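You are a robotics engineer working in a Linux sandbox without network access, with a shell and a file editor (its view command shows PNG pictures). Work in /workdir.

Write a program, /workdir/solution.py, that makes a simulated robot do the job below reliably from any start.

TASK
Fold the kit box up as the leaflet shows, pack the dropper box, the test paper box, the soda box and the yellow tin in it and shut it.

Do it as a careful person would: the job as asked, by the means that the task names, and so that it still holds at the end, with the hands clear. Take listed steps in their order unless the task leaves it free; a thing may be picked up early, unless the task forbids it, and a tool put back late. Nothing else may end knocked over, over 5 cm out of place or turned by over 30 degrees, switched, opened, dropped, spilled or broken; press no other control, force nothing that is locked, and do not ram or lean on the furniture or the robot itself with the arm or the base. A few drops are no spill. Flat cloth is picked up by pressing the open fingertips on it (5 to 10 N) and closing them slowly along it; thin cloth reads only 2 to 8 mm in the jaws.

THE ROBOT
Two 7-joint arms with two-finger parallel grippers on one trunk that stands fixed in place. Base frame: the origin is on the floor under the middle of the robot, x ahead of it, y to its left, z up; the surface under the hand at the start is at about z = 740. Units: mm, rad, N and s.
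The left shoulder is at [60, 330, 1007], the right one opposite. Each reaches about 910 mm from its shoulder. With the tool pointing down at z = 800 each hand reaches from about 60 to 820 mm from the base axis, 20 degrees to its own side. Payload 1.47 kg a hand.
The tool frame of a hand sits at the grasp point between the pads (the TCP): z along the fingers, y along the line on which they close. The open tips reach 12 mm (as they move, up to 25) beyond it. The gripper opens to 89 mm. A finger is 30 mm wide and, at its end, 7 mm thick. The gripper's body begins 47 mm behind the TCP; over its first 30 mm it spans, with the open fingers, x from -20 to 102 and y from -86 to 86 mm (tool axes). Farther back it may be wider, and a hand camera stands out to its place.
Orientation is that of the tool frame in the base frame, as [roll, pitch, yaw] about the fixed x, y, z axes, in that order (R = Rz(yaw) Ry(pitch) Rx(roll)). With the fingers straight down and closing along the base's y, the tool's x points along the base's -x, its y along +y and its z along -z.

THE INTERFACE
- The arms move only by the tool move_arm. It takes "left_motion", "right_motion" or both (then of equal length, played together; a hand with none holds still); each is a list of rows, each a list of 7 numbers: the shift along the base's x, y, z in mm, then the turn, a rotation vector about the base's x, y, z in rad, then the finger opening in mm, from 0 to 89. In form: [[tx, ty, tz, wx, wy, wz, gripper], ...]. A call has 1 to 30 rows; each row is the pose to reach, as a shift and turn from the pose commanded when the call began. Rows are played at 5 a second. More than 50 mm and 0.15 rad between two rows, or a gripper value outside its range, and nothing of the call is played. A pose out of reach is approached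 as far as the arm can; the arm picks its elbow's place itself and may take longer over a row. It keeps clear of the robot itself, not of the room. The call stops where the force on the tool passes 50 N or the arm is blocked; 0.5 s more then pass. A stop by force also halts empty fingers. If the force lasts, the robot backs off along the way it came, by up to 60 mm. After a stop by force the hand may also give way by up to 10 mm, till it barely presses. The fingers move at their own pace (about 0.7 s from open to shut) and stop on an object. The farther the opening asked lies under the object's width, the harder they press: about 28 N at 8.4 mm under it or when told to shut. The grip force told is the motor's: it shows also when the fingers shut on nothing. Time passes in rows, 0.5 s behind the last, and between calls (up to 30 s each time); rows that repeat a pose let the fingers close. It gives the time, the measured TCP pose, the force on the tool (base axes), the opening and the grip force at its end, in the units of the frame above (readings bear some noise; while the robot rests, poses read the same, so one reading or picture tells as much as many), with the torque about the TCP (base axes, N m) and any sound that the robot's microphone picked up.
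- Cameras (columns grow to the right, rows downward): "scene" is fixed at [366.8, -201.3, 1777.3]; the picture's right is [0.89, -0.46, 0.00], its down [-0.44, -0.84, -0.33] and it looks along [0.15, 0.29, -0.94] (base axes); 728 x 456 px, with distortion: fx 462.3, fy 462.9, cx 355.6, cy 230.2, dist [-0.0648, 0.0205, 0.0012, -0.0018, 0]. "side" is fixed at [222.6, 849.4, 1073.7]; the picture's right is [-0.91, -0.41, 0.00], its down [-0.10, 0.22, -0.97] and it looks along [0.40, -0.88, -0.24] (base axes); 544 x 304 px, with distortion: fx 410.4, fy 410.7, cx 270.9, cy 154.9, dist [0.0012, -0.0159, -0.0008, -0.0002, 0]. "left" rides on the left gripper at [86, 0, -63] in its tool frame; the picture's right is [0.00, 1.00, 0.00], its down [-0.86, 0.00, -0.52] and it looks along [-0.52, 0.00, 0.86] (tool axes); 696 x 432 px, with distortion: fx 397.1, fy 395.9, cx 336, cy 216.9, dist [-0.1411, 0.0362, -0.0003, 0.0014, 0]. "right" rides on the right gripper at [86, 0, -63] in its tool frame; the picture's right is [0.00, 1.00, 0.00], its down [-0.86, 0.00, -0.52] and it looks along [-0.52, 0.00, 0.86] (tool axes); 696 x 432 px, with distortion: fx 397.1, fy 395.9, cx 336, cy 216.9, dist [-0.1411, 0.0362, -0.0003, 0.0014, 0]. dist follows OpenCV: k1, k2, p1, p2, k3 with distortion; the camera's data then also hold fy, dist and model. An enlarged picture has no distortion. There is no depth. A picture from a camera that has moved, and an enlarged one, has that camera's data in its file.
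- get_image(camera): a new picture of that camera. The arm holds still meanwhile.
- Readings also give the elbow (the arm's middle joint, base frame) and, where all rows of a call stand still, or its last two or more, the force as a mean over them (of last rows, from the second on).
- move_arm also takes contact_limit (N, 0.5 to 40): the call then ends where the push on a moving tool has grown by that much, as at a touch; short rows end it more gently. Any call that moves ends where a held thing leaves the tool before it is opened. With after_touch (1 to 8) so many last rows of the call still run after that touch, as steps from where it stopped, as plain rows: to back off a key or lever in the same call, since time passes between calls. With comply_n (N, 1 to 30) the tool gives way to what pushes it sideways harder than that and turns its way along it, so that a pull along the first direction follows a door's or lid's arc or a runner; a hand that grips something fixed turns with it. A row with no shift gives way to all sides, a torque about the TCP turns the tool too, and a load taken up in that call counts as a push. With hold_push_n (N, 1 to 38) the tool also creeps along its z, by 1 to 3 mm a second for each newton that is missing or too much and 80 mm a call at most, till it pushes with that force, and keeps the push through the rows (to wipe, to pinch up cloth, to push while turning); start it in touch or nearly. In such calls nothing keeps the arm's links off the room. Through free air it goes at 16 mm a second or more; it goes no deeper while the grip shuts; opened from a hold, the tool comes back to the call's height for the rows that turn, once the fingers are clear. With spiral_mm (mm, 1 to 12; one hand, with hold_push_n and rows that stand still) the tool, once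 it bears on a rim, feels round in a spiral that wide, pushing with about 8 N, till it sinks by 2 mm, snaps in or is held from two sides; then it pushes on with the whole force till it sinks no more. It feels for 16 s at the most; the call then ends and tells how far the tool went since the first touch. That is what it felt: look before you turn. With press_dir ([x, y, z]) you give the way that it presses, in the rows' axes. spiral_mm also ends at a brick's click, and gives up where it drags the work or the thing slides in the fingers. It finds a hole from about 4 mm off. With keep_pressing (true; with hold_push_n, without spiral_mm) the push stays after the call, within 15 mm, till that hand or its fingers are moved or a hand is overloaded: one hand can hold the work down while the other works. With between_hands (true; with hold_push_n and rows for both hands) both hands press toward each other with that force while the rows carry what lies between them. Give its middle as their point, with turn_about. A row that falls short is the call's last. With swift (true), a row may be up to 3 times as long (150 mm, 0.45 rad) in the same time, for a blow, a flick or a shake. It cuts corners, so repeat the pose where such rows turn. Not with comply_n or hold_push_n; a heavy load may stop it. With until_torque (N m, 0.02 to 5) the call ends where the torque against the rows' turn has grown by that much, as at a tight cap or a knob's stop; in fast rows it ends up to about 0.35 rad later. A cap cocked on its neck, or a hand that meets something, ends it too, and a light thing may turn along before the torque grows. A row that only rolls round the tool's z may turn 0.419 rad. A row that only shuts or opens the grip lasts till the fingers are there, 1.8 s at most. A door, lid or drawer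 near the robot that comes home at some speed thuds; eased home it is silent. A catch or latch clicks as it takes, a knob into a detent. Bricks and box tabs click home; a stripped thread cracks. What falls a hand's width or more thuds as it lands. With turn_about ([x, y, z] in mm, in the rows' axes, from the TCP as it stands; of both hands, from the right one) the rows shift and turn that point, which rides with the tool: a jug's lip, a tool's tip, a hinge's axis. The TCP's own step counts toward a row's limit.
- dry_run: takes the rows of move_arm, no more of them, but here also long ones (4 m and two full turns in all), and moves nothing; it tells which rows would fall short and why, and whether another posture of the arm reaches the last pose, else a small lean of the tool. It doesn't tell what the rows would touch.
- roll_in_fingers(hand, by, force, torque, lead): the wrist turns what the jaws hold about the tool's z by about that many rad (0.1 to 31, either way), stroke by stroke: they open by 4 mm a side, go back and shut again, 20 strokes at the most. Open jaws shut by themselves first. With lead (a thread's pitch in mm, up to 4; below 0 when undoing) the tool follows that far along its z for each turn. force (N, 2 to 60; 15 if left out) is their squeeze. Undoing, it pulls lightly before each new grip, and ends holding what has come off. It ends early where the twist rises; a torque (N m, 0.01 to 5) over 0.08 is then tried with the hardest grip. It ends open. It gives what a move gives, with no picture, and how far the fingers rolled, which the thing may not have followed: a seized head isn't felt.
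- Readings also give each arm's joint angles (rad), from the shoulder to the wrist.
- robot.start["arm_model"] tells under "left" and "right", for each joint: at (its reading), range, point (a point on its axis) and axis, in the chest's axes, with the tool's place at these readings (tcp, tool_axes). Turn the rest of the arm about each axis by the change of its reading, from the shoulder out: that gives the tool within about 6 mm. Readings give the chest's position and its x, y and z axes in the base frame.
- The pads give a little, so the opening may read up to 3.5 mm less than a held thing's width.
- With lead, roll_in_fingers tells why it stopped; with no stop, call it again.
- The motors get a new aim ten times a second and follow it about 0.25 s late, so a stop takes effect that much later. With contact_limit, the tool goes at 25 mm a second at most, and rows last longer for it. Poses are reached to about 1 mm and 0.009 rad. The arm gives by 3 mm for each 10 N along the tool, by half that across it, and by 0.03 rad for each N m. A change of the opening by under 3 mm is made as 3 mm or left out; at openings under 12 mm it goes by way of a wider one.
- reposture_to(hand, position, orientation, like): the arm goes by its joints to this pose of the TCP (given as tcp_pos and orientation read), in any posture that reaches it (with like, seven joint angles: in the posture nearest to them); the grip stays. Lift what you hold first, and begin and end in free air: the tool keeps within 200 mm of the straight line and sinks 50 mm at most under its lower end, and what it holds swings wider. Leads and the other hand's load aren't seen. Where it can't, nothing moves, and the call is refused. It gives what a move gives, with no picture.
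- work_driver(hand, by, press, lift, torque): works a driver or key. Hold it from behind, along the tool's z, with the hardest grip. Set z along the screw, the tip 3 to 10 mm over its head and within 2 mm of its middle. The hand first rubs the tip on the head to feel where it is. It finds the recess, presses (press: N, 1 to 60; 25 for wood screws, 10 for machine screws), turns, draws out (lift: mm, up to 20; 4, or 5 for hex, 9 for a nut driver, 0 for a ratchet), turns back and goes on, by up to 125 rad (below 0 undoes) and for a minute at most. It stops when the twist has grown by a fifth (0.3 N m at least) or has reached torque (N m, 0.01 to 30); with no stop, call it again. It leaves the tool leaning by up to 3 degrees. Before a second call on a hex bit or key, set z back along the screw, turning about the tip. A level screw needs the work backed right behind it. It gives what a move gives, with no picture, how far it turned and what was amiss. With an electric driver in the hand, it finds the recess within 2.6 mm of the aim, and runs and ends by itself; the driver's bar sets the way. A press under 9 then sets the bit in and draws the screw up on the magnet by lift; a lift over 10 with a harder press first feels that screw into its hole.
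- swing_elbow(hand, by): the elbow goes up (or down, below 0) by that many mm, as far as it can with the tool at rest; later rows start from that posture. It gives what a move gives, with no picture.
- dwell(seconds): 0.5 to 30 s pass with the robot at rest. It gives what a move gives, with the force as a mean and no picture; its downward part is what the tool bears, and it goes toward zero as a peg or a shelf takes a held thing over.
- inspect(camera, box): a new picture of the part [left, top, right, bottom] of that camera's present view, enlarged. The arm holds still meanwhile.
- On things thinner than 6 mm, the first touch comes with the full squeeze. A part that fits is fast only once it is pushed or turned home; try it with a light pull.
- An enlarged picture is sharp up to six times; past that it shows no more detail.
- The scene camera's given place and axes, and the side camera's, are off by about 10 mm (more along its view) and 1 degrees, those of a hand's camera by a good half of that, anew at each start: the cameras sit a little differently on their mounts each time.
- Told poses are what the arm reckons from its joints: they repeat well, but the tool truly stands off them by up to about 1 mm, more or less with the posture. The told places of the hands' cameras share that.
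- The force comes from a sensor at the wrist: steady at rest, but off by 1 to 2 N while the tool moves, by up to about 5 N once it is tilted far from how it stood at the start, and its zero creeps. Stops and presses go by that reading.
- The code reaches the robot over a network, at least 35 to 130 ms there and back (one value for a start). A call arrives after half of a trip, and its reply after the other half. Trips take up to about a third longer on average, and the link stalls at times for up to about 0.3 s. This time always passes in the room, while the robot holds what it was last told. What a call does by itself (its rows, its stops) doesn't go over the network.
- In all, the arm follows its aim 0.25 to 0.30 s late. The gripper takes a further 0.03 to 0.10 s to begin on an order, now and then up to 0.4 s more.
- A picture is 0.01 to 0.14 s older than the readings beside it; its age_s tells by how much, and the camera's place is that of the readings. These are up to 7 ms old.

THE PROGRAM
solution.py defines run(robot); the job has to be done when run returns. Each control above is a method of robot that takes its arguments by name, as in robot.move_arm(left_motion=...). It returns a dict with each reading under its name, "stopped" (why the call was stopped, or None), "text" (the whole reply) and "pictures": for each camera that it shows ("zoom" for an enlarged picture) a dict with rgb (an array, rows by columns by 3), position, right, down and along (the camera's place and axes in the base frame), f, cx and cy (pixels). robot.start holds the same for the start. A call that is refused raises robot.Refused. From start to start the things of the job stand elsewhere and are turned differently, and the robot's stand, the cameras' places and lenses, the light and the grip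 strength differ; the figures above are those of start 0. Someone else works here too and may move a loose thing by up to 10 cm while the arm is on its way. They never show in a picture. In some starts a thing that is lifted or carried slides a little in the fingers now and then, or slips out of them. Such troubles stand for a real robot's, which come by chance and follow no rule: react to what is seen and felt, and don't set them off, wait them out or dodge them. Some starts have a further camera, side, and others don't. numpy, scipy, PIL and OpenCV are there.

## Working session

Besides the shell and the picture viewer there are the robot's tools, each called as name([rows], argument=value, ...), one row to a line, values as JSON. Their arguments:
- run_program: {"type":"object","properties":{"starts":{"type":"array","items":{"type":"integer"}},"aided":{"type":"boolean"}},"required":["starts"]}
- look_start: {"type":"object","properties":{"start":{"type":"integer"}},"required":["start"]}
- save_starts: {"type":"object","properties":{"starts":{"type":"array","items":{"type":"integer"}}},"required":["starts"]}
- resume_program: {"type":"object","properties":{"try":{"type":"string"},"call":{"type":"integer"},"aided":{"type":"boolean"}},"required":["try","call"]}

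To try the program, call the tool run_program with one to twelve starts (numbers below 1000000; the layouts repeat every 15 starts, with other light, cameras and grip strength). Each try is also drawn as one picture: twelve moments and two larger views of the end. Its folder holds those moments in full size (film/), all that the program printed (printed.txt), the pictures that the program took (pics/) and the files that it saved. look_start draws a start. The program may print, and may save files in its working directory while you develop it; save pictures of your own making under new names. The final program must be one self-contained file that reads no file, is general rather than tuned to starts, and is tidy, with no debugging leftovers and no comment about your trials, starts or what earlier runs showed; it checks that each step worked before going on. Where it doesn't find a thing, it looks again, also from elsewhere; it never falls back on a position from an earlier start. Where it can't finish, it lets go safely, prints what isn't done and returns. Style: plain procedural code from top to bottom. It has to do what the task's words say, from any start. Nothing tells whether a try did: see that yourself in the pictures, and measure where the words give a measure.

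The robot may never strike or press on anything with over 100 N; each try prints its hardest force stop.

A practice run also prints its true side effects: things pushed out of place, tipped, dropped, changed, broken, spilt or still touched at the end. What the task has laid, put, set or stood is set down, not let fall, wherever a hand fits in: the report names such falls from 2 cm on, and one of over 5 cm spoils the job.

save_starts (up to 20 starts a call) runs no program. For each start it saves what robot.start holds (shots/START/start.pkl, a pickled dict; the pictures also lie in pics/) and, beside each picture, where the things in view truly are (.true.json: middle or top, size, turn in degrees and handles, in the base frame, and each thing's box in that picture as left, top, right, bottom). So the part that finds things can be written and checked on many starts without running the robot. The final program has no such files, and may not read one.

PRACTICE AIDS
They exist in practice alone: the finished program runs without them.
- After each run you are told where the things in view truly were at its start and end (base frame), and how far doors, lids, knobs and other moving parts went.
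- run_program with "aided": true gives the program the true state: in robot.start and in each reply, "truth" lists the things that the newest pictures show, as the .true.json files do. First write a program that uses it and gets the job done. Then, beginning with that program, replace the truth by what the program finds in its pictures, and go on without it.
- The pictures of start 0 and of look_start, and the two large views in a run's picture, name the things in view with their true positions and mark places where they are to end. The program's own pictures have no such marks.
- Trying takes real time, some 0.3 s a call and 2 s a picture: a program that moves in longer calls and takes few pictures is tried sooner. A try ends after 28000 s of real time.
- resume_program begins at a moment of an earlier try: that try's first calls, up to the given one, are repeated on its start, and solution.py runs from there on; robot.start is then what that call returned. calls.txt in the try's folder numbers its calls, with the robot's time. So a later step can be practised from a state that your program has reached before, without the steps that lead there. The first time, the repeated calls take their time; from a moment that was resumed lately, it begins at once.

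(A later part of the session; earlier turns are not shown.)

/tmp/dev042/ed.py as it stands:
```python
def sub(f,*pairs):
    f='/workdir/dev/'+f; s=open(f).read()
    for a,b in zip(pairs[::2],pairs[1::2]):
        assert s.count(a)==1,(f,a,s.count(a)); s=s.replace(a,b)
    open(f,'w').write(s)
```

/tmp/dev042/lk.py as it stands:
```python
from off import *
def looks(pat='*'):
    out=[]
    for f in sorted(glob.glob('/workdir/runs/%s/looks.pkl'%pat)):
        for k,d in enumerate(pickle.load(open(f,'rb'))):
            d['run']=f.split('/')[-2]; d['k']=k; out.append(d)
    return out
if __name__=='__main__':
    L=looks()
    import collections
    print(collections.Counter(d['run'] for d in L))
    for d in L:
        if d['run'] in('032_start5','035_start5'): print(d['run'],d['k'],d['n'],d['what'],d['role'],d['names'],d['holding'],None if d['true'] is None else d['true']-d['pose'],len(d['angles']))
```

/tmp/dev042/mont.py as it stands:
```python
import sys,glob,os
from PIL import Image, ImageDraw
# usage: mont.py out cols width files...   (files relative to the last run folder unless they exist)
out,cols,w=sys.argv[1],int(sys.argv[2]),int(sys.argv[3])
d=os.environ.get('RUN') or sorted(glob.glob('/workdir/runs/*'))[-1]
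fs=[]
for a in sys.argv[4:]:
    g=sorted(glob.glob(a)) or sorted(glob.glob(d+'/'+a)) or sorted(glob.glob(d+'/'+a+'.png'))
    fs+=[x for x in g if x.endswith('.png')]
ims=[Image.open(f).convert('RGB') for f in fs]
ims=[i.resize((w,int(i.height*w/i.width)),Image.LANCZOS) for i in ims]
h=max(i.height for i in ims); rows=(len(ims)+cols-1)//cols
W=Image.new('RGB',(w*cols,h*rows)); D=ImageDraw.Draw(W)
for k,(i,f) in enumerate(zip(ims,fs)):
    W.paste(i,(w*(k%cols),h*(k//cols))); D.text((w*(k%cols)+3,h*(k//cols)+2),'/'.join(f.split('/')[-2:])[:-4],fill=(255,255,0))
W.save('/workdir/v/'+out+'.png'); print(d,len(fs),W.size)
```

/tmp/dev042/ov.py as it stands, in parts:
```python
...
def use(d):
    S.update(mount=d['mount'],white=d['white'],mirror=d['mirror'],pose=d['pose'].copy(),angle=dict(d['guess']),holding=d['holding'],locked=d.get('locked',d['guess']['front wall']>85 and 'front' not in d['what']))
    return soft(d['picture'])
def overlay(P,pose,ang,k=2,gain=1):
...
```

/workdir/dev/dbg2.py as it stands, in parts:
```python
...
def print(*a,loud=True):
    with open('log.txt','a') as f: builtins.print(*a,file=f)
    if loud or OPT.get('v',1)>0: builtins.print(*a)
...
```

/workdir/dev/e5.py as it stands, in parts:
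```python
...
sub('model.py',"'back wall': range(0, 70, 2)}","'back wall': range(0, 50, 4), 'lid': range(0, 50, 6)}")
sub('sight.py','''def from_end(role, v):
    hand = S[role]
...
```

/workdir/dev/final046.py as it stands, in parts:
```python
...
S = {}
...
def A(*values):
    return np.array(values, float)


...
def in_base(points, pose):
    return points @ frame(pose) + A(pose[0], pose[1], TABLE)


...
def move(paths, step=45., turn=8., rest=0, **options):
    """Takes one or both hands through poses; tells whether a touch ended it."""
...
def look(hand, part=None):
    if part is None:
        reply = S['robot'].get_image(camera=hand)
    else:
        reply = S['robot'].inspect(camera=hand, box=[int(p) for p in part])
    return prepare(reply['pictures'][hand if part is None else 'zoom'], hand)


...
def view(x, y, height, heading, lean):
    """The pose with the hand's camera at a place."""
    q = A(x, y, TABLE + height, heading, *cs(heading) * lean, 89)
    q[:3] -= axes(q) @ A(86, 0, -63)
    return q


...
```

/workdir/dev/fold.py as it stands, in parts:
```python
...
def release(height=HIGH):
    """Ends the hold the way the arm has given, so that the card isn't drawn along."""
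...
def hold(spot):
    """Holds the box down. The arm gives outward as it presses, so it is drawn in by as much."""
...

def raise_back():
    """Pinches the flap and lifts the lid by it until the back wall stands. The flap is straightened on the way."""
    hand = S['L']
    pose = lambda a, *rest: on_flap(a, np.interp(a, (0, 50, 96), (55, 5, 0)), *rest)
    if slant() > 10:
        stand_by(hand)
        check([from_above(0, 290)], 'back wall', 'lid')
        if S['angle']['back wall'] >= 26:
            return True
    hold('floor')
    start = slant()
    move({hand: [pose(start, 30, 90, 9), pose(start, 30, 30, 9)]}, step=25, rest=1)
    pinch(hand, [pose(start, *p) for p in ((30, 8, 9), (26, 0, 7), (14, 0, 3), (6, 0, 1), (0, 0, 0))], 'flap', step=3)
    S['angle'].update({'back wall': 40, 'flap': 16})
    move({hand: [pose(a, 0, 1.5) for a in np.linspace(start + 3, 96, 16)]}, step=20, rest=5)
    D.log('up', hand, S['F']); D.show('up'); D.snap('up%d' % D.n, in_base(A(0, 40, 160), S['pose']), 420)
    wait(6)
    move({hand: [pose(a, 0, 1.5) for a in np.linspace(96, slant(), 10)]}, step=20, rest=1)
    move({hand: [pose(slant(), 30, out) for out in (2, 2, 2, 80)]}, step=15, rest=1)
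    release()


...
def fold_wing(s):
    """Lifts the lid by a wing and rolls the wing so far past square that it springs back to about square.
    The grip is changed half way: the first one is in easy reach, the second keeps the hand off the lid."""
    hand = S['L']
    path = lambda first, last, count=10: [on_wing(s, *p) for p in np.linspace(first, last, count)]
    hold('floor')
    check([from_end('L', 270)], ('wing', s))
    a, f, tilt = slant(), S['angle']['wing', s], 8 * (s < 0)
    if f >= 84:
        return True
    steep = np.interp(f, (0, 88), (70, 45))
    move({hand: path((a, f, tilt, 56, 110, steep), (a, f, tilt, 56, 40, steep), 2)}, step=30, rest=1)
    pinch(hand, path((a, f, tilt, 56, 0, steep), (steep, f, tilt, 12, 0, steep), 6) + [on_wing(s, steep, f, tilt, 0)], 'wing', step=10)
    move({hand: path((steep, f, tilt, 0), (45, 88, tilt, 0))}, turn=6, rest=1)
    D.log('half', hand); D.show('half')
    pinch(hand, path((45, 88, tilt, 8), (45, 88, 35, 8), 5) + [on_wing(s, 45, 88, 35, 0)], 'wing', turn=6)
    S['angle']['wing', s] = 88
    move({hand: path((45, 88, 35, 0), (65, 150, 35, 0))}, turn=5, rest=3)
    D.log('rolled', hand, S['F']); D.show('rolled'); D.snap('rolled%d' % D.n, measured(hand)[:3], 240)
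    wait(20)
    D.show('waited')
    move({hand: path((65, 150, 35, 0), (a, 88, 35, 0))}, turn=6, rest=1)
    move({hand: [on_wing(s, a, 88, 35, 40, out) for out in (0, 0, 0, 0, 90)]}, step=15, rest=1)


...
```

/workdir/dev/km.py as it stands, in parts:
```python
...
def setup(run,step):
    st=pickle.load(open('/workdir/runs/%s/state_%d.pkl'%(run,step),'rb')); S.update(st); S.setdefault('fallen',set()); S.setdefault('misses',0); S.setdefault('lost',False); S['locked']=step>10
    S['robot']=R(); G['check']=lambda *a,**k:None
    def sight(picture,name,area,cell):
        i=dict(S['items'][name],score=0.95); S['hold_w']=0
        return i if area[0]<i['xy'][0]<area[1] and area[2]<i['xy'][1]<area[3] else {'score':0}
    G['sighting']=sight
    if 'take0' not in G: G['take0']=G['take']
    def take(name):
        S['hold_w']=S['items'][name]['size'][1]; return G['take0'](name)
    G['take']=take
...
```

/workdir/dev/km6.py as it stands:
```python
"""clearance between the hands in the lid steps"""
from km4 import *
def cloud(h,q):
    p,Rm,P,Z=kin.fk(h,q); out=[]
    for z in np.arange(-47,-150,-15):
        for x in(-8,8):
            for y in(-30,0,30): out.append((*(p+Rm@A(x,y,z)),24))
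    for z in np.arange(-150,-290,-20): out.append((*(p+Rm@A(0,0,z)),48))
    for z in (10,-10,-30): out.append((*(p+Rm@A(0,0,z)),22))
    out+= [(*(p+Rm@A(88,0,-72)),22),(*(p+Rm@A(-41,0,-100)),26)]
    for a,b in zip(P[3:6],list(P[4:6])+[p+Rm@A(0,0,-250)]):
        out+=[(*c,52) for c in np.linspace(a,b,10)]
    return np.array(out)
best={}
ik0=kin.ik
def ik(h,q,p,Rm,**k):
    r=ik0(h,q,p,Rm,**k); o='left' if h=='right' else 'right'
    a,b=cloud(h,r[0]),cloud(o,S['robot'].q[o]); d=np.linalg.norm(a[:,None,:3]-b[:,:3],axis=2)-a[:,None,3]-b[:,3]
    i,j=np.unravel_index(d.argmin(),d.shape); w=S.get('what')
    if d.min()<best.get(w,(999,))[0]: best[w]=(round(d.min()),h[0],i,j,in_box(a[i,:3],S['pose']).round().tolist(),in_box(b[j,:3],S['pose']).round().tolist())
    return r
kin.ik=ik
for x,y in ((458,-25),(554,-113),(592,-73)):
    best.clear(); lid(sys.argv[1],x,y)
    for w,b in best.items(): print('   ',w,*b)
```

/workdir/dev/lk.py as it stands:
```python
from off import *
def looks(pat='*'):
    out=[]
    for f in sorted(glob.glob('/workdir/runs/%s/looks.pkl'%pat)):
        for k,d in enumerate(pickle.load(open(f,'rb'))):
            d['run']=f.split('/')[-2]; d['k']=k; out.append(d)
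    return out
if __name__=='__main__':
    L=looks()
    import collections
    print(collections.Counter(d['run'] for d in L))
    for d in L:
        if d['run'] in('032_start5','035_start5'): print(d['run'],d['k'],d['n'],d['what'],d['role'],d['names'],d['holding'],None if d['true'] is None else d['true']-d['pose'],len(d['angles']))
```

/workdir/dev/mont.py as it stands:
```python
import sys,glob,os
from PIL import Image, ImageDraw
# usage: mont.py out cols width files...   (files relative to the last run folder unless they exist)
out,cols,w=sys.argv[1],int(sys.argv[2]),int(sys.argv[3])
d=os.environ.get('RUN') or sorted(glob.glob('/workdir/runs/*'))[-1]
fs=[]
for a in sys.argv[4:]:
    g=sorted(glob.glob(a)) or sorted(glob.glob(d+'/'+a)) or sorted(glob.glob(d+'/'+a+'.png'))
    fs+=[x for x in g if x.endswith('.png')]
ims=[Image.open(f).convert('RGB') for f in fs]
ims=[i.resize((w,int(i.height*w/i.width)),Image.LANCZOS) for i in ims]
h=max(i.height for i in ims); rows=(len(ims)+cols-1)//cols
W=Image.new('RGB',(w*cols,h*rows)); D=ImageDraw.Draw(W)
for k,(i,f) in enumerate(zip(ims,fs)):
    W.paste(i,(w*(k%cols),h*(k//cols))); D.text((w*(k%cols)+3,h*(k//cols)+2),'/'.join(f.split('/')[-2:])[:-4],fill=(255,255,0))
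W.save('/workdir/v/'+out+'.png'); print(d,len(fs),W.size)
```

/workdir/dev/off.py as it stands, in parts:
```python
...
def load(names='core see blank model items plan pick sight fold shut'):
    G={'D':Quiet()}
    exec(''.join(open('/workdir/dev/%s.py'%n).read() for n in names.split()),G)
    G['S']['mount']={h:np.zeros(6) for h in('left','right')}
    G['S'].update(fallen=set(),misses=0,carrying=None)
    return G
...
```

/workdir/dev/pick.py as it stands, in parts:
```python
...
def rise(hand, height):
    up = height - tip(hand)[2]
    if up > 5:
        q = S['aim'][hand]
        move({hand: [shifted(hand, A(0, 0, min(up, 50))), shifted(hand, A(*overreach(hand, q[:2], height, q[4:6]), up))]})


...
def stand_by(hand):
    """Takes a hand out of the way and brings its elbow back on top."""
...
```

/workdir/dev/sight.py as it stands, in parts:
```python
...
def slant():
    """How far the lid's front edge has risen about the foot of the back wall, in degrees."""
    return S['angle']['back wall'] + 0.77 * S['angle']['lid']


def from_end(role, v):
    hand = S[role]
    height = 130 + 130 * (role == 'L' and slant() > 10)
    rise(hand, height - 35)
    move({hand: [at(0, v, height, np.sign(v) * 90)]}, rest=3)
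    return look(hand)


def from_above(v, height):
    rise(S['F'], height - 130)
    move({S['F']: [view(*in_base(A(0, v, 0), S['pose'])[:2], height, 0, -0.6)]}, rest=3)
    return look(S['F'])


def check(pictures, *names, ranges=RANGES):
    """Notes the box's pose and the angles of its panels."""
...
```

resume_program(try="045_start62", call=247, aided=true)

```text
start 62: the program ran to its end; ended at 745 s after 155 calls; force stops 0; side effects: none; picture: runs/048_start62/film.png
truly, at the start (base frame, mm): kit box middle [500.0, 9.0, 741.0], turned 153.0 degrees; dropper box middle [622.0, -401.0, 750.0], turned -53.0 degrees; kit box inside top [499.0, 8.0, 743.0], turned 153.0 degrees; test paper box middle [538.0, 276.0, 749.0], turned 130.0 degrees; soda box middle [670.0, -293.0, 750.0], turned 52.0 degrees; yellow tin middle [722.0, 227.0, 749.0], turned -89.0 degrees; kit box right front ear middle [456.0, 157.0, 741.0], turned to -0.0 degrees (shut 90.0, open 0.0); kit box inner wall middle [574.0, 157.0, 741.0], turned to -0.0 degrees (shut 90.0, open 0.0); kit box wall top middle [562.0, 133.0, 741.0], turned to -0.0 degrees (shut 90.0, open 0.0); kit box front wall middle [550.0, 108.0, 741.0], turned to -0.0 degrees (shut 90.0, open 0.0); kit box lid middle [403.0, -184.0, 741.0], turned to -0.0 degrees (shut 90.0, open 0.0); kit box left lid wing middle [486.0, -230.0, 741.0], turned to 0.0 degrees (shut 90.0, open 0.0); kit box back wall middle [450.0, -90.0, 741.0], turned to -0.0 degrees (shut 90.0, open 0.0); kit box right side middle [405.0, 57.0, 741.0], turned to 0.0 degrees (shut 90.0, open 0.0); kit box right lid wing middle [316.0, -144.0, 741.0], turned to 0.0 degrees (shut 90.0, open 0.0); kit box left back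 ear middle [544.0, -137.0, 741.0], turned to 0.0 degrees (shut 90.0, open 0.0)
truly, at the end (base frame, mm): kit box middle [454.0, 24.0, 741.0], turned -178.0 degrees; dropper box middle [622.0, -401.0, 750.0], turned -53.0 degrees; kit box inside top [454.0, 23.0, 743.0], turned -178.0 degrees; test paper box middle [538.0, 276.0, 749.0], turned 130.0 degrees; soda box middle [670.0, -293.0, 750.0], turned 52.0 degrees; yellow tin middle [722.0, 227.0, 749.0], turned -89.0 degrees; kit box lid flap middle [465.0, -253.0, 871.0], turned to -4.5 degrees (shut 90.0, open 0.0); peg pot middle [560.0, 441.0, 760.0], turned -90.0 degrees; clothes peg middle [445.0, 456.0, 745.0], turned -70.0 degrees; kit box left lid wing middle [539.0, -158.0, 833.0], turned to 88.7 degrees (shut 90.0, open 0.0); crucible shelf middle [560.0, -611.0, 754.0], turned -20.0 degrees; kit box lid middle [461.0, -169.0, 815.0], turned to -0.7 degrees (shut 90.0, open 0.0); kit box right lid wing middle [366.0, -175.0, 817.0], turned to 0.2 degrees (shut 90.0, open 0.0); desiccator lid middle [710.0, -621.0, 765.0], turned -90.0 degrees; kit box wall top middle [451.0, 108.0, 790.0], turned to 81.3 degrees (shut 90.0, open 0.0); kit box front wall middle [451.0, 111.0, 766.0], turned to 89.5 degrees (shut 90.0, open 0.0)
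truly, parts that move: kit box right front ear turns from 90 (shut) to 0 (open) degrees: -0 at the start, -0 to 89.6 on the way, 89.6 at the end; kit box inner wall turns from 90 (shut) to 0 (open) degrees: -0 at the start, -0 to 97.8 on the way, 97.7 at the end; kit box wall top turns from 90 (shut) to 0 (open) degrees: -0 at the start, -0 to 81.3 on the way, 81.3 at the end; kit box front wall turns from 90 (shut) to 0 (open) degrees: -0 at the start, -0 to 89.5 on the way, 89.5 at the end; kit box lid turns from 90 (shut) to 0 (open) degrees: -0 at the start, -0.7 to 8.8 on the way, -0.7 at the end; kit box left lid wing turns from 90 (shut) to 0 (open) degrees: 0 at the start, 0 to 148.3 on the way, 88.7 at the end; kit box back wall turns from 90 (shut) to 0 (open) degrees: -0 at the start, -0.1 to 88.7 on the way, 35.2 at the end; kit box right side turns from 90 (shut) to 0 (open) degrees: 0 at the start, 0 to 88.8 on the way, 88.8 at the end
 [22.6 30.8] [-1.6 10.   6.2]
   further r[  1.2 281.   41. ] F[-6.9  8.5 14.3] w54.0
   #272 lifted [455.4  23.  181.6] flap=34
   over r[ -0.  286.1  25.7] F[0.8 2.4 0.1] w52.1
   #281 [454.9  21.4 181.8] sc655 1s flap=36 | err [-0.4 -1.3  0.2] 
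== 12 #281 t=539 raising the back wall
   #282 SHORT left 19.02 [-0.3 -0.4  0.9] [0.8 0.6 0.1 1.9 0.7 0.4 1.8]
   #287 [455.3  21.4 181.6] sc708 1s | err [ 0.6 -1.6 -0. ] 
   hold floor l[  0.1 -11.8   3.2] F[-0.8  1.  24. ] w0.0
   flap r[ -0.6 308.4  18.4] F[ 0.9 -1.7  1.1] w2.7
   #295 pinched [455.2  23.  181.5] flap=53
   up r[ -0.4  62.6 232.6] F[1.1 0.9 0.9] w2.7 l[ -0.  -11.7   3.2] F[-1.   0.9 24.2] w0.0
   #303 up [454.8  22.8 181.3] back wa=88 lid=8 flap=-1
   #311 SHORT left 15.7 [-0.2 -0.4  0.4] [0.5 0.3 0.1 2.3 0.5 0.4 0.2]
   #319 [454.3  22.  181.8] sc738 1s back wa=40 lid=0 | err [-0.3 -1.4  0. ] back wa=39 lid=0
== 13 #319 t=600 folding a wing 1
   #323 [455.1  21.4 181.6] sc488 1s | err [ 0.5 -2.  -0.1] flap=15
   hold floor l[  0.3 -11.8   3.2] F[-0.9  1.5 24.4] w0.0
   #331 [455.1  20.  181.6] sc448 1s wing+=1 | err [ 0.5 -3.4 -0.1] 
   wing r[110.7 146.3 161.6] F[0.3 1.  1.5] w2.7
   #335 pinched [454.6  23.4 181.7] back wa=65
   half r[ 78.1 182.9 145.1] F[ 1.5 -1.4  0. ] w3.1
   #342 half [454.6  23.6 181.7] lid=2 wing+=87
   wing r[ 78.  191.5 143.4] F[-0.8  2.8  2.8] w3.1
   #345 pinched [454.7  23.6 181.8] 
   rolled r[ 53.7 148.7 164.3] F[-0.6  1.7  1.4] w3.6 l[  1.8 -13.7   3.3] F[ 1.2  1.5 23.2] w0.0
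   #352 rolled [456.4  23.6 183.1] flap=-24 wing+=147
   #359 waited [456.2  24.4 183.2] 
   #366 [455.5  20.  181.8] sc254 2s wing+=89 | err [ 0.9 -4.  -0.4] back wa=35 flap=-4
== 14 #366 t=678 folding a wing -1
   #370 [455.5  20.  181.8] sc193 3s wing-=0 | err [ 0.7 -4.  -0.3] 
folding a wing: the box is not seen where it was
   #371 SHORT left 16.12 [-0.3 -0.4  0.3] [0.5 0.3 0.1 2.3 0.5 0.4 0.2]
   #381 [448.3  21.6 182.6] sc605 2s | err [-5.9 -2.6  0.5] lid=0 wing+=88
   #381 MISREAD [-5.9 -2.6  0.5]
   #385 [448.3  21.6 182.6] sc208 1s | err [-6.1 -2.5  0.4] 
   #385 MISREAD [-6.1 -2.5  0.4]
folding a wing: the box is not seen where it was
   #392 [448.5  22.2 182.6] sc552 2s | err [-5.7 -2.   0.5] 
   #392 MISREAD [-5.7 -2.   0.5]
   #396 [448.5  22.2 182.6] sc208 1s | err [-5.9 -1.9  0.4] 
   #396 MISREAD [-5.9 -1.9  0.4]
folding a wing: the box is not seen where it was
The kit box is not folded, not packed, not shut: folding a wing did not work.
   #402 end [454.3  24.2 182.3]
```

```bash
cd /workdir/dev; sed -n 20,60p ov.py; cat tf.py | head -40; python3 - <<'E'
from ov import *
L=pickle.load(open('/workdir/runs/048_start62/looks.pkl','rb'))
print([(d['n'],d['what'],d['names']) for d in L])
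ims=[]
for d in L:
    if d['n'] in (329,330,331,364,365,366,368,369,370,317,318,319,321,322,323):
        P=use(d); ang=dict(d['guess']); ang.update({k:v for k,v in d['angles'].items() if k in('back wall','lid','flap',('wing',1),('wing',-1))})
        ims.append(np.asarray(P['rgb']))
print(len(ims))
ims=ims[:4]
while len(ims)<4: ims.append(ims[0]*0)
cv2.imwrite('/workdir/v/out.png',np.vstack([np.hstack(ims[:2]),np.hstack(ims[2:4])])[...,::-1])
E
```

```text
                if 0<=x<im.shape[1] and 0<=y<im.shape[0]: cv2.circle(im,(int(round(x)),int(round(y))),1,c,-1) if k>1.5 else im.__setitem__((min(int(round(y)),im.shape[0]-1),min(int(round(x)),im.shape[1]-1)),c)
    return im
if __name__=='__main__':
    L=looks(sys.argv[1]); ims=[]
    for k in sys.argv[3:]:
        d=L[int(k)]; P=use(d); ang={**d['guess'],**d['angles']}
        print(k,d['what'],d['role'],{n:round(a) for n,a in d['angles'].items()})
        ims.append(overlay(P,d['true'],ang,k=float(sys.argv[2])))
    if len(ims)%2: ims.append(ims[-1]*0)
    save('out',[ims[i:i+2] for i in range(0,len(ims),2)])
import os
os.environ['OMP_NUM_THREADS']=os.environ['OPENBLAS_NUM_THREADS']='1'
from ov import *
from multiprocessing import Pool
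cv2.setNumThreads(1)
def brief(n): return n[:7] if isinstance(n,str) else n[0][:7]+'-+'[n[1]>0]
def merge(a):
    a=dict(a)
    if 'wall top' in a and 'inner wall' in a: a['wall top']=(a['wall top']+a['inner wall'])/2
    else: a.pop('wall top',0)
    a.pop('inner wall',0); return a
def one(d):
    if d['true'] is None: return
    P=use(d); S['angle'].update(merge(S['angle'])); S['angle']['inner wall']=0
    names=d['names']; T=merge(d['angles'])
    if 'more' in d:
        for n in S['angle']:
            if n not in names and n in d['lastT']: S['angle'][n]=d['lastT'][n]
        if S['locked']: S['angle'].update(LOCKED)
    if 'lid' in names: return
    if names==('front wall',): names=('front wall','wall top')
    t=time.time(); sc,pose,ang=G['fit_box']([P]+[soft(p) for p in d.get('more',[])],names,RANGES); t=time.time()-t
    e=pose-d['true']; bad=abs(e[:2]).max()>2.5 or abs(e[2])>1
    T=merge(d['angles']); ea={n:ang[n]-a for n,a in T.items()}
    s=' '.join('%s=%d%+d'%(brief(n),T[n],v) for n,v in ea.items() if abs(v)>5 and n in names)
    kind=('top' if 'pack' in d['what'] else 'two' if d.get('more') else 'F' if (P['hand']=='right')==(S['mirror']>0) else 'L')+' '+d['what'].split()[-1]+(' up' if T.get('back wall',0)>10 else '')
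    return np.r_[frame(pose)[:2,:2]@e[:2],e[2]],sc,t,(bad or s),'%s %2d %-3s %-16s %s sc%4d %s'%(d['run'],d['k'],d['role'],' '.join(map(brief,names)),e,sc,s),kind
if __name__=='__main__':
    L=looks(sys.argv[1]); last={}
    for d in L:
        if d['k']==0: last={}
        last.update(merge(d['angles'])); d['lastT']=dict(last)
    if os.environ.get('SEL'): L=[d for d in L if eval(os.environ['SEL'])]
    R=[r for r in Pool(2).map(one,L,1) if r]
    for r in R:
        if r[3] or len(sys.argv)>2: print(r[4])
    for k in sorted({r[5] for r in R}):
        E=np.array([r[0] for r in R if r[5]==k]); print('%-14s'%k,len(E),'mean',E.mean(0),'sd',E.std(0),'min score',int(min(r[1] for r in R if r[5]==k)))
    E=np.array([r[0] for r in R]); print(len(R),'median',np.median(abs(E),0).round(2).tolist(),'90%',np.percentile(abs(E),90,0).round(2).tolist(),'score',np.percentile([r[1] for r in R],[0,5,50,100]),'t',np.mean([r[2] for r in R]),max(r[2] for r in R))
[(253, 'turning up the flap as a handle', ()), (261, 'turning up the flap as a handle', ('flap',)), (281, 'turning up the flap as a handle', ('flap',)), (287, 'raising the back wall', ()), (319, 'raising the back wall', ('back wall', 'lid')), (323, 'folding a wing', ()), (331, 'folding a wing', (('wing', 1),)), (366, 'folding a wing', (('wing', 1),)), (370, 'folding a wing', (('wing', -1),)), (381, 'folding a wing', ()), (385, 'folding a wing', ()), (392, 'folding a wing', ()), (396, 'folding a wing', ())]
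5
```

View /workdir/v/out.png

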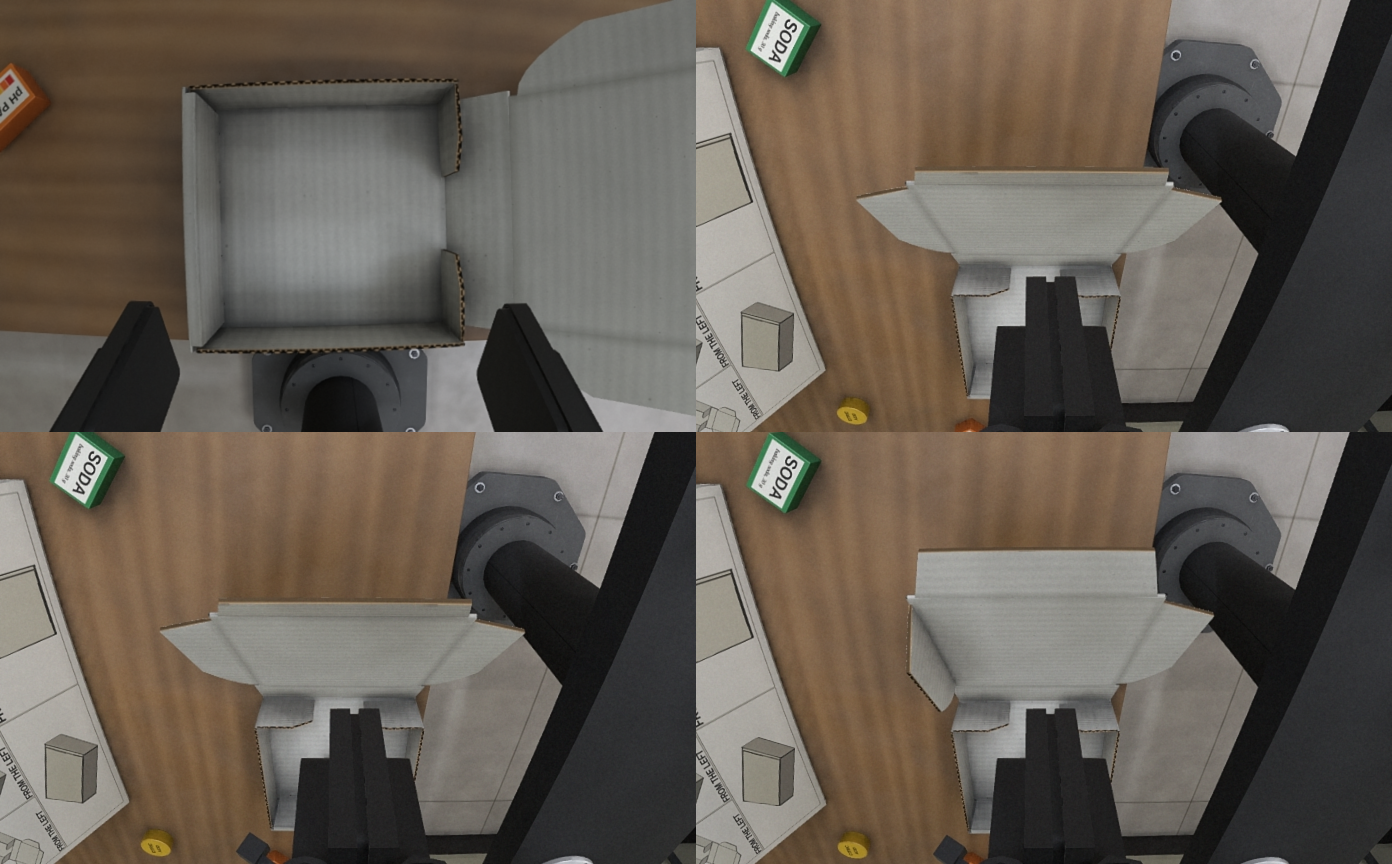

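```bash
cd /workdir/dev; python3 - <<'E'
from ed import sub
sub('sight.py','''def from_above(v, height):
    rise(S['F'], height - 130)
    move({S['F']: [view(*in_base(A(0, v, 0), S['pose'])[:2], height, 0, -0.6)]}, rest=3)
    return look(S['F'])
''','''def from_above(v, height, role='F'):
    hand = S[role]
    rise(hand, height - 130)
    move({hand: [view(*in_base(A(0, v, 0), S['pose'])[:2], height, 0, -0.6)]}, rest=3)
    return look(hand)
''')
sub('fold.py','''def raise_back():''','''def look_at_lid(*names):
    pictures = [from_above(150, 380, 'L')]
    check(pictures, 'back wall', 'lid')
    for name in ('flap', *names):
        check(pictures, name)


def raise_back():''',
'''        stand_by(hand)
        check([from_above(0, 290)], 'back wall', 'lid')
''','''        look_at_lid()
''',
'''for out in (2, 2, 2, 80)]}, step=15, rest=1)
    release()
''','''for out in (2, 2, 2, 80)]}, step=15, rest=1)
''',
'''    hold('floor')
    check([from_end('L', 270)], ('wing', s))
    a, f, tilt = slant(), S['angle']['wing', s], 8 * (s < 0)
    if f >= 84:
        return True
''','''    look_at_lid(('wing', s))
    a, f, tilt = slant(), S['angle']['wing', s], 8 * (s < 0)
    if f >= 83:
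        return True
    hold('floor')
''',
"    S['angle']['wing', s] = 88\n","    S['angle'].update({('wing', s): 88, 'flap': 0})\n",
"(65, 150, 35, 0))}, turn=5","(65, 152, 35, 0))}, turn=5",
"path((65, 150, 35, 0), (a,","path((65, 152, 35, 0), (a,",
'''    hold('floor')
    check([from_end('L', 270)], 'flap')
    a, f = slant(), S['angle']['flap']
    if f >= 48:
        return True
''','''    look_at_lid()
    a, f = slant(), max(S['angle']['flap'], 15)
    if f >= 48:
        return True
    hold('floor')
''')
E
sed -i "s/G\['check'\]=lambda \*a,\*\*k:None/G['check']=lambda *a,**k:None/" km.py
(python3 km6.py 045_start61 2>&1 | cut -c1-200 > /tmp/a.txt &  python3 km4.py 045_start62 2>&1 | cut -c1-200 > /tmp/b.txt; wait); cat /tmp/a.txt /tmp/b.txt;  python3 build.py aided resume=045_start62:11 few
```

```text
045_start61 1 458 -25 resets 0 turn 0.144 handle: s0.36 back: s0.45 far: s0.24 near:j4=0.23 j7=0.25 s0.53 flap: s0.67
    handle 21 r 53 53 [0.0, 156.0, 260.0] [-0.0, 229.0, 254.0]
    back 28 l 53 53 [-1.0, 229.0, 254.0] [-6.0, 154.0, 225.0]
    far 96 l 52 36 [-24.0, 91.0, 234.0] [-14.0, -34.0, 169.0]
    near 125 l 0 36 [-25.0, 126.0, 232.0] [-14.0, -34.0, 169.0]
    flap 59 l 48 83 [-0.0, 47.0, 340.0] [-6.0, -95.0, 268.0]
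045_start61 1 554 -113 resets 0 turn 0.144 handle: s0.33 back: s0.64 far: s0.37 near:j7=0.18 s0.47 flap: s0.61
    handle 21 r 53 53 [0.0, 156.0, 260.0] [-0.0, 229.0, 254.0]
    back 27 l 53 53 [-0.0, 229.0, 254.0] [-7.0, 155.0, 225.0]
    far 95 l 52 36 [-31.0, 93.0, 231.0] [-15.0, -33.0, 169.0]
    near 122 l 2 69 [-72.0, 119.0, 318.0] [-81.0, -74.0, 271.0]
    flap 55 l 48 79 [-0.0, 47.0, 340.0] [-40.0, -85.0, 269.0]
045_start61 1 592 -73 resets 0 turn 0.144 handle: s0.33 back: s0.61 far: s0.35 near:j7=0.26 s0.54 flap: s0.60
    handle 21 r 53 53 [-0.0, 156.0, 260.0] [-0.0, 229.0, 254.0]
    back 28 l 53 53 [-0.0, 229.0, 254.0] [-7.0, 155.0, 225.0]
    far 95 l 52 36 [-24.0, 92.0, 234.0] [-15.0, -33.0, 169.0]
    near 124 l 0 36 [-25.0, 126.0, 232.0] [-15.0, -33.0, 169.0]
    flap 58 l 48 82 [-0.0, 47.0, 340.0] [-15.0, -93.0, 268.0]
045_start62 -1 455 -9 resets 0 turn 0.144 handle: s0.35 back: s0.37 far: s0.22 near:j4=0.22 j7=0.29 s0.56 flap: s0.68
045_start62 -1 455 -137 resets 0 turn 0.144 handle: s0.35 back: s0.46 far: s0.36 near:j7=0.11 s0.37 flap: s0.64
045_start62 -1 505 -73 resets 0 turn 0.144 handle: s0.36 back: s0.48 far: s0.28 near:j7=0.23 s0.47 flap: s0.62
045_start62 -1 550 -9 resets 0 turn 0.144 handle: s0.37 back: s0.51 far: s0.23 near: s0.58 flap: s0.58
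045_start62 -1 550 -120 resets 0 turn 0.144 handle: s0.35 back: s0.57 far: s0.37 near:j7=0.20 s0.47 flap: s0.62
045_start62 -1 595 -50 resets 0 turn 0.144 handle: s0.36 back: s0.60 far: s0.31 near:j7=0.33 s0.58 flap: s0.60
045_start62 -1 595 -90 resets 0 turn 0.144 handle: s0.35 back: s0.62 far: s0.36 near:j7=0.26 s0.54 flap: s0.61
/workdir/runs/045_start62/state_11.pkl call 247
1773 lines
```

resume_program(try="045_start62", call=247, aided=true)

```text
start 62: the program ran to its end; ended at 1044 s after 342 calls; force stops 0; side effects: none; picture: runs/049_start62/film.png
truly, at the start (base frame, mm): kit box middle [500.0, 9.0, 741.0], turned 153.0 degrees; dropper box middle [622.0, -401.0, 750.0], turned -53.0 degrees; kit box inside top [499.0, 8.0, 743.0], turned 153.0 degrees; test paper box middle [538.0, 276.0, 749.0], turned 130.0 degrees; soda box middle [670.0, -293.0, 750.0], turned 52.0 degrees; yellow tin middle [722.0, 227.0, 749.0], turned -89.0 degrees; kit box right front ear middle [456.0, 157.0, 741.0], turned to -0.0 degrees (shut 90.0, open 0.0); kit box inner wall middle [574.0, 157.0, 741.0], turned to -0.0 degrees (shut 90.0, open 0.0); kit box wall top middle [562.0, 133.0, 741.0], turned to -0.0 degrees (shut 90.0, open 0.0); kit box front wall middle [550.0, 108.0, 741.0], turned to -0.0 degrees (shut 90.0, open 0.0); kit box lid middle [403.0, -184.0, 741.0], turned to -0.0 degrees (shut 90.0, open 0.0); kit box left lid wing middle [486.0, -230.0, 741.0], turned to 0.0 degrees (shut 90.0, open 0.0); kit box back wall middle [450.0, -90.0, 741.0], turned to -0.0 degrees (shut 90.0, open 0.0); kit box right side middle [405.0, 57.0, 741.0], turned to 0.0 degrees (shut 90.0, open 0.0); kit box right lid wing middle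 [316.0, -144.0, 741.0], turned to 0.0 degrees (shut 90.0, open 0.0); kit box left back ear middle [544.0, -137.0, 741.0], turned to 0.0 degrees (shut 90.0, open 0.0)
truly, at the end (base frame, mm): kit box middle [453.0, 24.0, 741.0], turned -179.0 degrees; kit box inside top [453.0, 23.0, 743.0], turned -179.0 degrees; peg pot middle [560.0, 441.0, 760.0], turned -90.0 degrees; clothes peg middle [445.0, 456.0, 745.0], turned -70.0 degrees; crucible shelf middle [560.0, -611.0, 754.0], turned -20.0 degrees; desiccator lid middle [710.0, -621.0, 765.0], turned -90.0 degrees; kit box wall top middle [452.0, 108.0, 790.0], turned to 81.6 degrees (shut 90.0, open 0.0); kit box front wall middle [452.0, 111.0, 766.0], turned to 89.5 degrees (shut 90.0, open 0.0); kit box inner wall middle [452.0, 104.0, 767.0], turned to 97.5 degrees (shut 90.0, open 0.0); kit box lid flap middle [452.0, 99.0, 765.0], turned to 85.6 degrees (shut 90.0, open 0.0); desiccator bowl middle [610.0, -751.0, 770.0], turned -90.0 degrees; small crucible middle [460.0, -761.0, 754.0], turned -90.0 degrees; kit box back wall middle [454.0, -63.0, 766.0], turned to 87.5 degrees (shut 90.0, open 0.0); teal t-shirt middle [656.0, 771.0, 763.0], its own corners (two of the hem, then the upper outer ends) [[604.0, 766.0, 747.0], [605.0, 766.0, 741.0], [690.0, 724.0, 741.0], [578.0, 888.0, 743.0]], the middle of its top edge [696.0, 818.0, 743.0], 21% lying open
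truly, parts that move: kit box right front ear turns from 90 (shut) to 0 (open) degrees: -0 at the start, -0 to 89.6 on the way, 89.6 at the end; kit box inner wall turns from 90 (shut) to 0 (open) degrees: -0 at the start, -0 to 97.8 on the way, 97.5 at the end; kit box wall top turns from 90 (shut) to 0 (open) degrees: -0 at the start, -0 to 81.6 on the way, 81.6 at the end; kit box front wall turns from 90 (shut) to 0 (open) degrees: -0 at the start, -0 to 89.5 on the way, 89.5 at the end; kit box lid turns from 90 (shut) to 0 (open) degrees: -0 at the start, -0.6 to 94.1 on the way, 94.1 at the end; kit box left lid wing turns from 90 (shut) to 0 (open) degrees: 0 at the start, 0 to 148.9 on the way, 87.9 at the end; kit box back wall turns from 90 (shut) to 0 (open) degrees: -0 at the start, -0.1 to 90.5 on the way, 87.5 at the end; kit box right side turns from 90 (shut) to 0 (open) degrees: 0 at the start, 0 to 89.5 on the way, 89.5 at the end
0.1  0.  -0.1  1.9  0.   1.2  0.9] None [ 540.6 -419.6 1002.2  -60.3    0.    -0.    89. ]
   #473 [455.1  23.6 181. ] sc774 2s | err [-0.3 -1.6 -0. ] 
   see dropper box top 0 0.97 [430.4 -12.9] err [-0.6 -0.9] -1
   see yellow tin left 0 0.91 [722.7 226.9] err [ 0.7 -0.1] 89
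   grip yellow tin 45.6 5.0 [0. 0.] False [ 271.  -198.2    2.8]
   route 73 [44. 35.]
   put yellow tin [44.4 34.8  5.8] 5.0 45.6
   #491 [455.1  23.6 181. ] sc783 2s | err [-0.3 -1.6 -0. ] 
   see dropper box top 0 0.97 [430.5 -12.8] err [-0.5 -0.8] -1
   see yellow tin top 0 0.95 [500.  -10.6] err [ 0.  -0.6] 88
   see test paper box left 310 0.96 [538.1 277. ] err [0.1 1. ] 0
   grip test paper box 35.3 5.0 [0. 0.] False [  87.3 -251.6    3. ]
   route 73 [-33. -22.]
   put test paper box [-32.9 -21.6   6.2] 5.0 35.3
   #511 [455.1  23.2 181.1] sc781 2s | err [-0.3 -1.8  0.3] 
   see dropper box top 0 0.97 [430.5 -13.1] err [-0.5 -1.1] -1
   see test paper box top 0 0.97 [422.   44.1] err [ 0.  -0.9] 1
   see yellow tin top 0 0.96 [500.1 -11. ] err [ 0.1 -1. ] 88
   see soda box right 52 0.94 [ 670.8 -292.1] err [0.8 0.9] 0
   grip soda box 38.0 6.0 [0. 0.] False [208.7 320.3   3.8]
   route 72 [125.  55.] [ 35. -22.]
   put soda box [ 34.5 -22.1   7.1] 6.0 38.0
   #532 [455.1  23.6 180.9] sc763 1s | err [-0.3 -1.4  0. ] 
   see dropper box top 0 0.98 [430.8 -12.9] err [-0.2 -0.9] -1
   see test paper box top 0 0.97 [422.   44.1] err [-0.  -0.9] 1
   see soda box top 0 0.97 [489.8  44.7] err [-0.2 -0.3] 1
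   see yellow tin top 0 0.96 [500.6 -15.5] err [ 0.6 -0.5] 88
== 17 #532 t=946 shutting the lid
   #536 [455.9  22.6 180.7] sc608 2s | err [ 0.5 -2.4 -0.1] flap=58
   hold front wall l[ -1.1 -77.7  51.3] F[ 0.3  0.7 21.2] w0.0
   #545 46 [454.4  28.  180.9] back wa=90 lid=41 wing+=87
   #546 SHORT left 12.5 [-0.2 -0.6  0.9] [ 1.2  0.2 -0.9  2.4  1.2  0.8 -0.6]
   #550 68 [453.6  32.6 181. ] lid=60
   #556 backed [453.7  32.6 181. ] lid=66
   #559 tucked [454.   22.6 180.7] back wa=85 lid=75 flap=95
   #563 open [453.   24.  180.7] lid=84 flap=91
   home l[ -0.1 -69.1  40. ] F[ 0.  -0.7  2.2] w72.0 r[ -0.7 101.3  27.2] F[-0.6  1.1 -0.3] w0.0
   #566 home [453.   24.3 180.7] back wa=87 lid=93 flap=85
   #572 left [453.3  24.1 180.8] 
   print 0.92 94.0
The kit box is folded, packed and shut.
   twisted left [ 0.7  0.1 -0.9  1.9  0.1  1.2  0.8]
   untwisted [ 0.1  0.  -0.3  1.9  0.   1.2  0.9] None [ 540.   419.6 1002.3  419.7   -0.    -0.    89. ]
   #589 end [453.2  24.2 180.7]
```

```bash
cd /workdir/runs/049_start62; sed -n '12,75p' log.txt | cut -c1-200; cd ../../dev; python3 mont.py out 3 440 up*_side.png 'pinch33*_side.png' 'rolled*_side.png' 'pinch38*_side.png' 'folded*_side.png' | tail -1; ls ../runs/049_start62/*.png | xargs -n1 basename | tr '\n' ' '
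```

```text
== 12 #281 t=540 raising the back wall
   #282 SHORT left 19.4 [-0.2 -0.4  0.6] [0.8 0.6 0.1 1.9 0.7 0.4 1.8]
   #287 [455.1  21.8 181.6] sc722 1s | err [ 0.1 -1.2  0. ] 
   hold floor l[  0.1 -12.2   3.5] F[ 0.1  2.3 24.6] w0.0
   flap r[ -0.  308.1  17.7] F[-0.3 -0.8  2.9] w3.1
   #295 pinched [455.4  23.1 181.6] flap=54
   up r[ -0.3  62.9 232.2] F[ 1.   1.3 -2.5] w3.1 l[ -0.2 -12.    3.5] F[-0.5  2.1 24.7] w0.0
   #303 up [454.8  22.8 181.3] back wa=89 lid=7 flap=0
   #315 [456.1  21.8 181.5] sc608 2s back wa=41 lid=-1 | err [ 0.7 -1.6 -0.3] back wa=39 lid=0 flap=14
   #317 [456.1  22.2 181.5] sc652 1s flap=16 | err [ 0.7 -1.2 -0.3] 
== 13 #317 t=592 folding a wing 1
   #321 [456.1  22.2 181.5] sc652 2s back wa=41 lid=-1 | err [ 0.7 -1.2 -0.3] 
   #323 [456.1  22.2 181.5] sc652 1s flap=16 | err [ 0.7 -1.2 -0.3] 
   #325 [456.1  22.2 181.3] sc663 1s wing+=2 | err [ 0.7 -1.2 -0.4] 
   wing r[110.4 145.5 160.7] F[-2.9  1.3  1.4] w2.7
   #329 pinched [455.4  23.6 181.7] back wa=66
   half r[ 78.4 182.5 145. ] F[1.7 0.  0.8] w3.1
   #336 half [455.   23.6 181.7] wing+=87
   wing r[ 78.2 189.8 143. ] F[-0.4  2.6  2.5] w3.1
   #339 pinched [454.7  23.9 181.3] 
   rolled r[ 52.6 148.7 163. ] F[-0.1  1.1  1.9] w3.6 l[  0.  -12.6   3.3] F[ 0.2  1.6 24. ] w0.0
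   #346 rolled [456.3  24.4 182.7] lid=3 flap=-36 wing+=148
   #353 waited [456.1  24.9 182.8] 
   #360 [455.7  22.6 181.1] sc593 2s back wa=40 lid=-2 | err [ 0.9 -1.8 -0.8] back wa=36
   #362 [455.7  22.6 181.1] sc596 2s flap=-1 | err [ 0.9 -2.  -0.8] 
   #364 [455.7  22.6 181.1] sc596 1s wing+=88 | err [ 0.9 -2.  -0.8] 
== 14 #364 t=658 folding a wing -1
   #368 [456.1  22.6 181.1] sc600 1s back wa=40 lid=-1 | err [ 1.3 -2.  -0.8] 
   #370 [456.1  22.6 181.1] sc602 1s flap=0 | err [ 1.3 -2.  -0.8] 
   #372 [456.1  22.6 181.1] sc624 1s wing-=23 | err [ 1.3 -2.  -0.8] 
   wing r[-106.5  151.6  158.6] F[0.7 1.5 1.1] w3.6
   #376 pinched [454.7  24.6 181.8] wing-=22
   half r[-77.7 183.9 143.6] F[ 1.3 -0.2  0.2] w3.6
   #383 half [454.7  24.6 181.8] lid=0 flap=-5 wing-=86
   wing r[-77.5 189.1 142. ] F[1.8 0.5 0. ] w3.1
   #386 pinched [454.7  24.6 181.8] 
   rolled r[-54.4 148.1 161.9] F[-4.1  1.3 -0.5] w3.6 l[ -2.6 -11.8   3.4] F[-2.   1.8 23.6] w0.0
   #393 rolled [452.8  23.6 180.1] flap=-39 wing-=148
   #400 waited [453.7  24.1 179.9] 
   #407 [456.5  23.  180.1] sc632 3s back wa=40 lid=-1 | err [ 0.9 -1.6 -0.9] 
   #409 [456.9  22.4 180.1] sc628 1s flap=3 | err [ 1.3 -2.2 -0.9] 
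   #411 [456.9  22.4 180.1] sc653 1s wing-=97 | err [ 1.3 -2.2 -0.9] 
== 15 #411 t=731 folding the flap
   #415 [456.5  22.8 180.3] sc650 3s back wa=40 lid=-2 | err [ 0.9 -1.8 -0.8] 
   #417 [456.5  22.8 180.3] sc652 1s flap=3 | err [ 0.9 -1.8 -0.8] 
   flap r[ -0.3 262.7 147.9] F[ 0.  -1.6  0. ] w3.1
   #420 pinched [455.4  24.6 181. ] flap=14
   folded r[  0.3 253.3 123.3] F[-3.1 -1.8 -0.1] w3.1 l[ -0.5 -11.9   3.3] F[-0.1  1.2 24.1] w0.0
   #427 folded [455.6  24.4 181.1] flap=100 wing-=88
   #439 [456.5  23.8 180.7] sc720 4s back wa=40 lid=-2 | err [ 0.9 -0.6 -0.4] 
   #441 [456.5  23.8 180.7] sc724 3s flap=58 | err [ 0.9 -0.6 -0.4] 
== 16 #441 t=769 packing
   #443 SHORT left 15.4 [-0.2 -0.3  0.6] [0.5 0.3 0.1 2.3 0.5 0.4 0.2]
   #449 [455.1  23.2 180.8] sc762 3s | err [-0.3 -1.4 -0.2] 
   see dropper box right 126 0.93 [ 622.2 -399.9] err [0.2 1.1] 1
   grip dropper box 29.2 6.0 [-0.  0.] False [161.  425.6   3.9]
   route 72 [175. 350.] [175.  55.] [-25.  35.]
   put dropper box [-25.   35.1  11. ] 6.0 29.2
   twisted right [ 0.9  0.1 -1.2  1.9  0.1  1.2  0.8]
   untwisted [-0.1  0.  -0.1  1.9  0.   1.2  0.9] None [ 540.6 -419.6 1002.2  -60.3    0.    -0.    89. ]
   #473 [455.1  23.6 181. ] sc774 2s | err [-0.3 -1.6 -0. ] 
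   see dropper box top 0 0.97 [430.4 -12.9] err [-0.6 -0.9] -1
   see yellow tin left 0 0.91 [722.7 226.9] err [ 0.7 -0.1] 89
   grip yellow tin 45.6 5.0 [0. 0.] False [ 271.  -198.2    2.8]
/workdir/runs/049_start62 6 (1320, 496)
film.png folded427_scene.png folded427_side.png pinch295_scene.png pinch295_side.png pinch329_scene.png pinch329_side.png pinch339_scene.png pinch339_side.png pinch376_scene.png pinch376_side.png pinch386_scene.png pinch386_side.png pinch420_scene.png pinch420_side.png rolled346_scene.png rolled346_side.png rolled393_scene.png rolled393_side.png shut572_scene.png shut572_side.png up303_scene.png up303_side.png 
```

View /workdir/v/out.png

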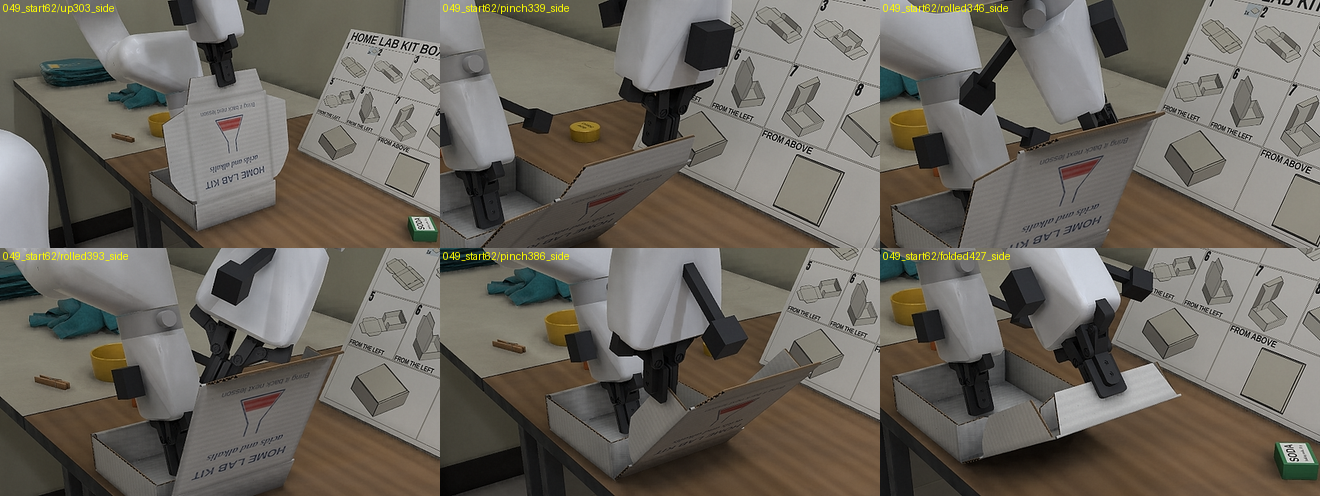

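```bash
cd /workdir/dev; python3 - <<'E'
from ov import *
L=pickle.load(open('/workdir/runs/049_start62/looks.pkl','rb'))
ims=[]
for d in L:
    if d['n'] in (372,411,441,536):
        P=use(d); ang=dict(d['guess'])
        ims.append(overlay(P,d['true'],ang,k=1))
cv2.imwrite('/workdir/v/out.png',np.vstack([np.hstack(ims[:2]),np.hstack(ims[2:4])])[...,::-1])
E
```

```text
(no output)
```

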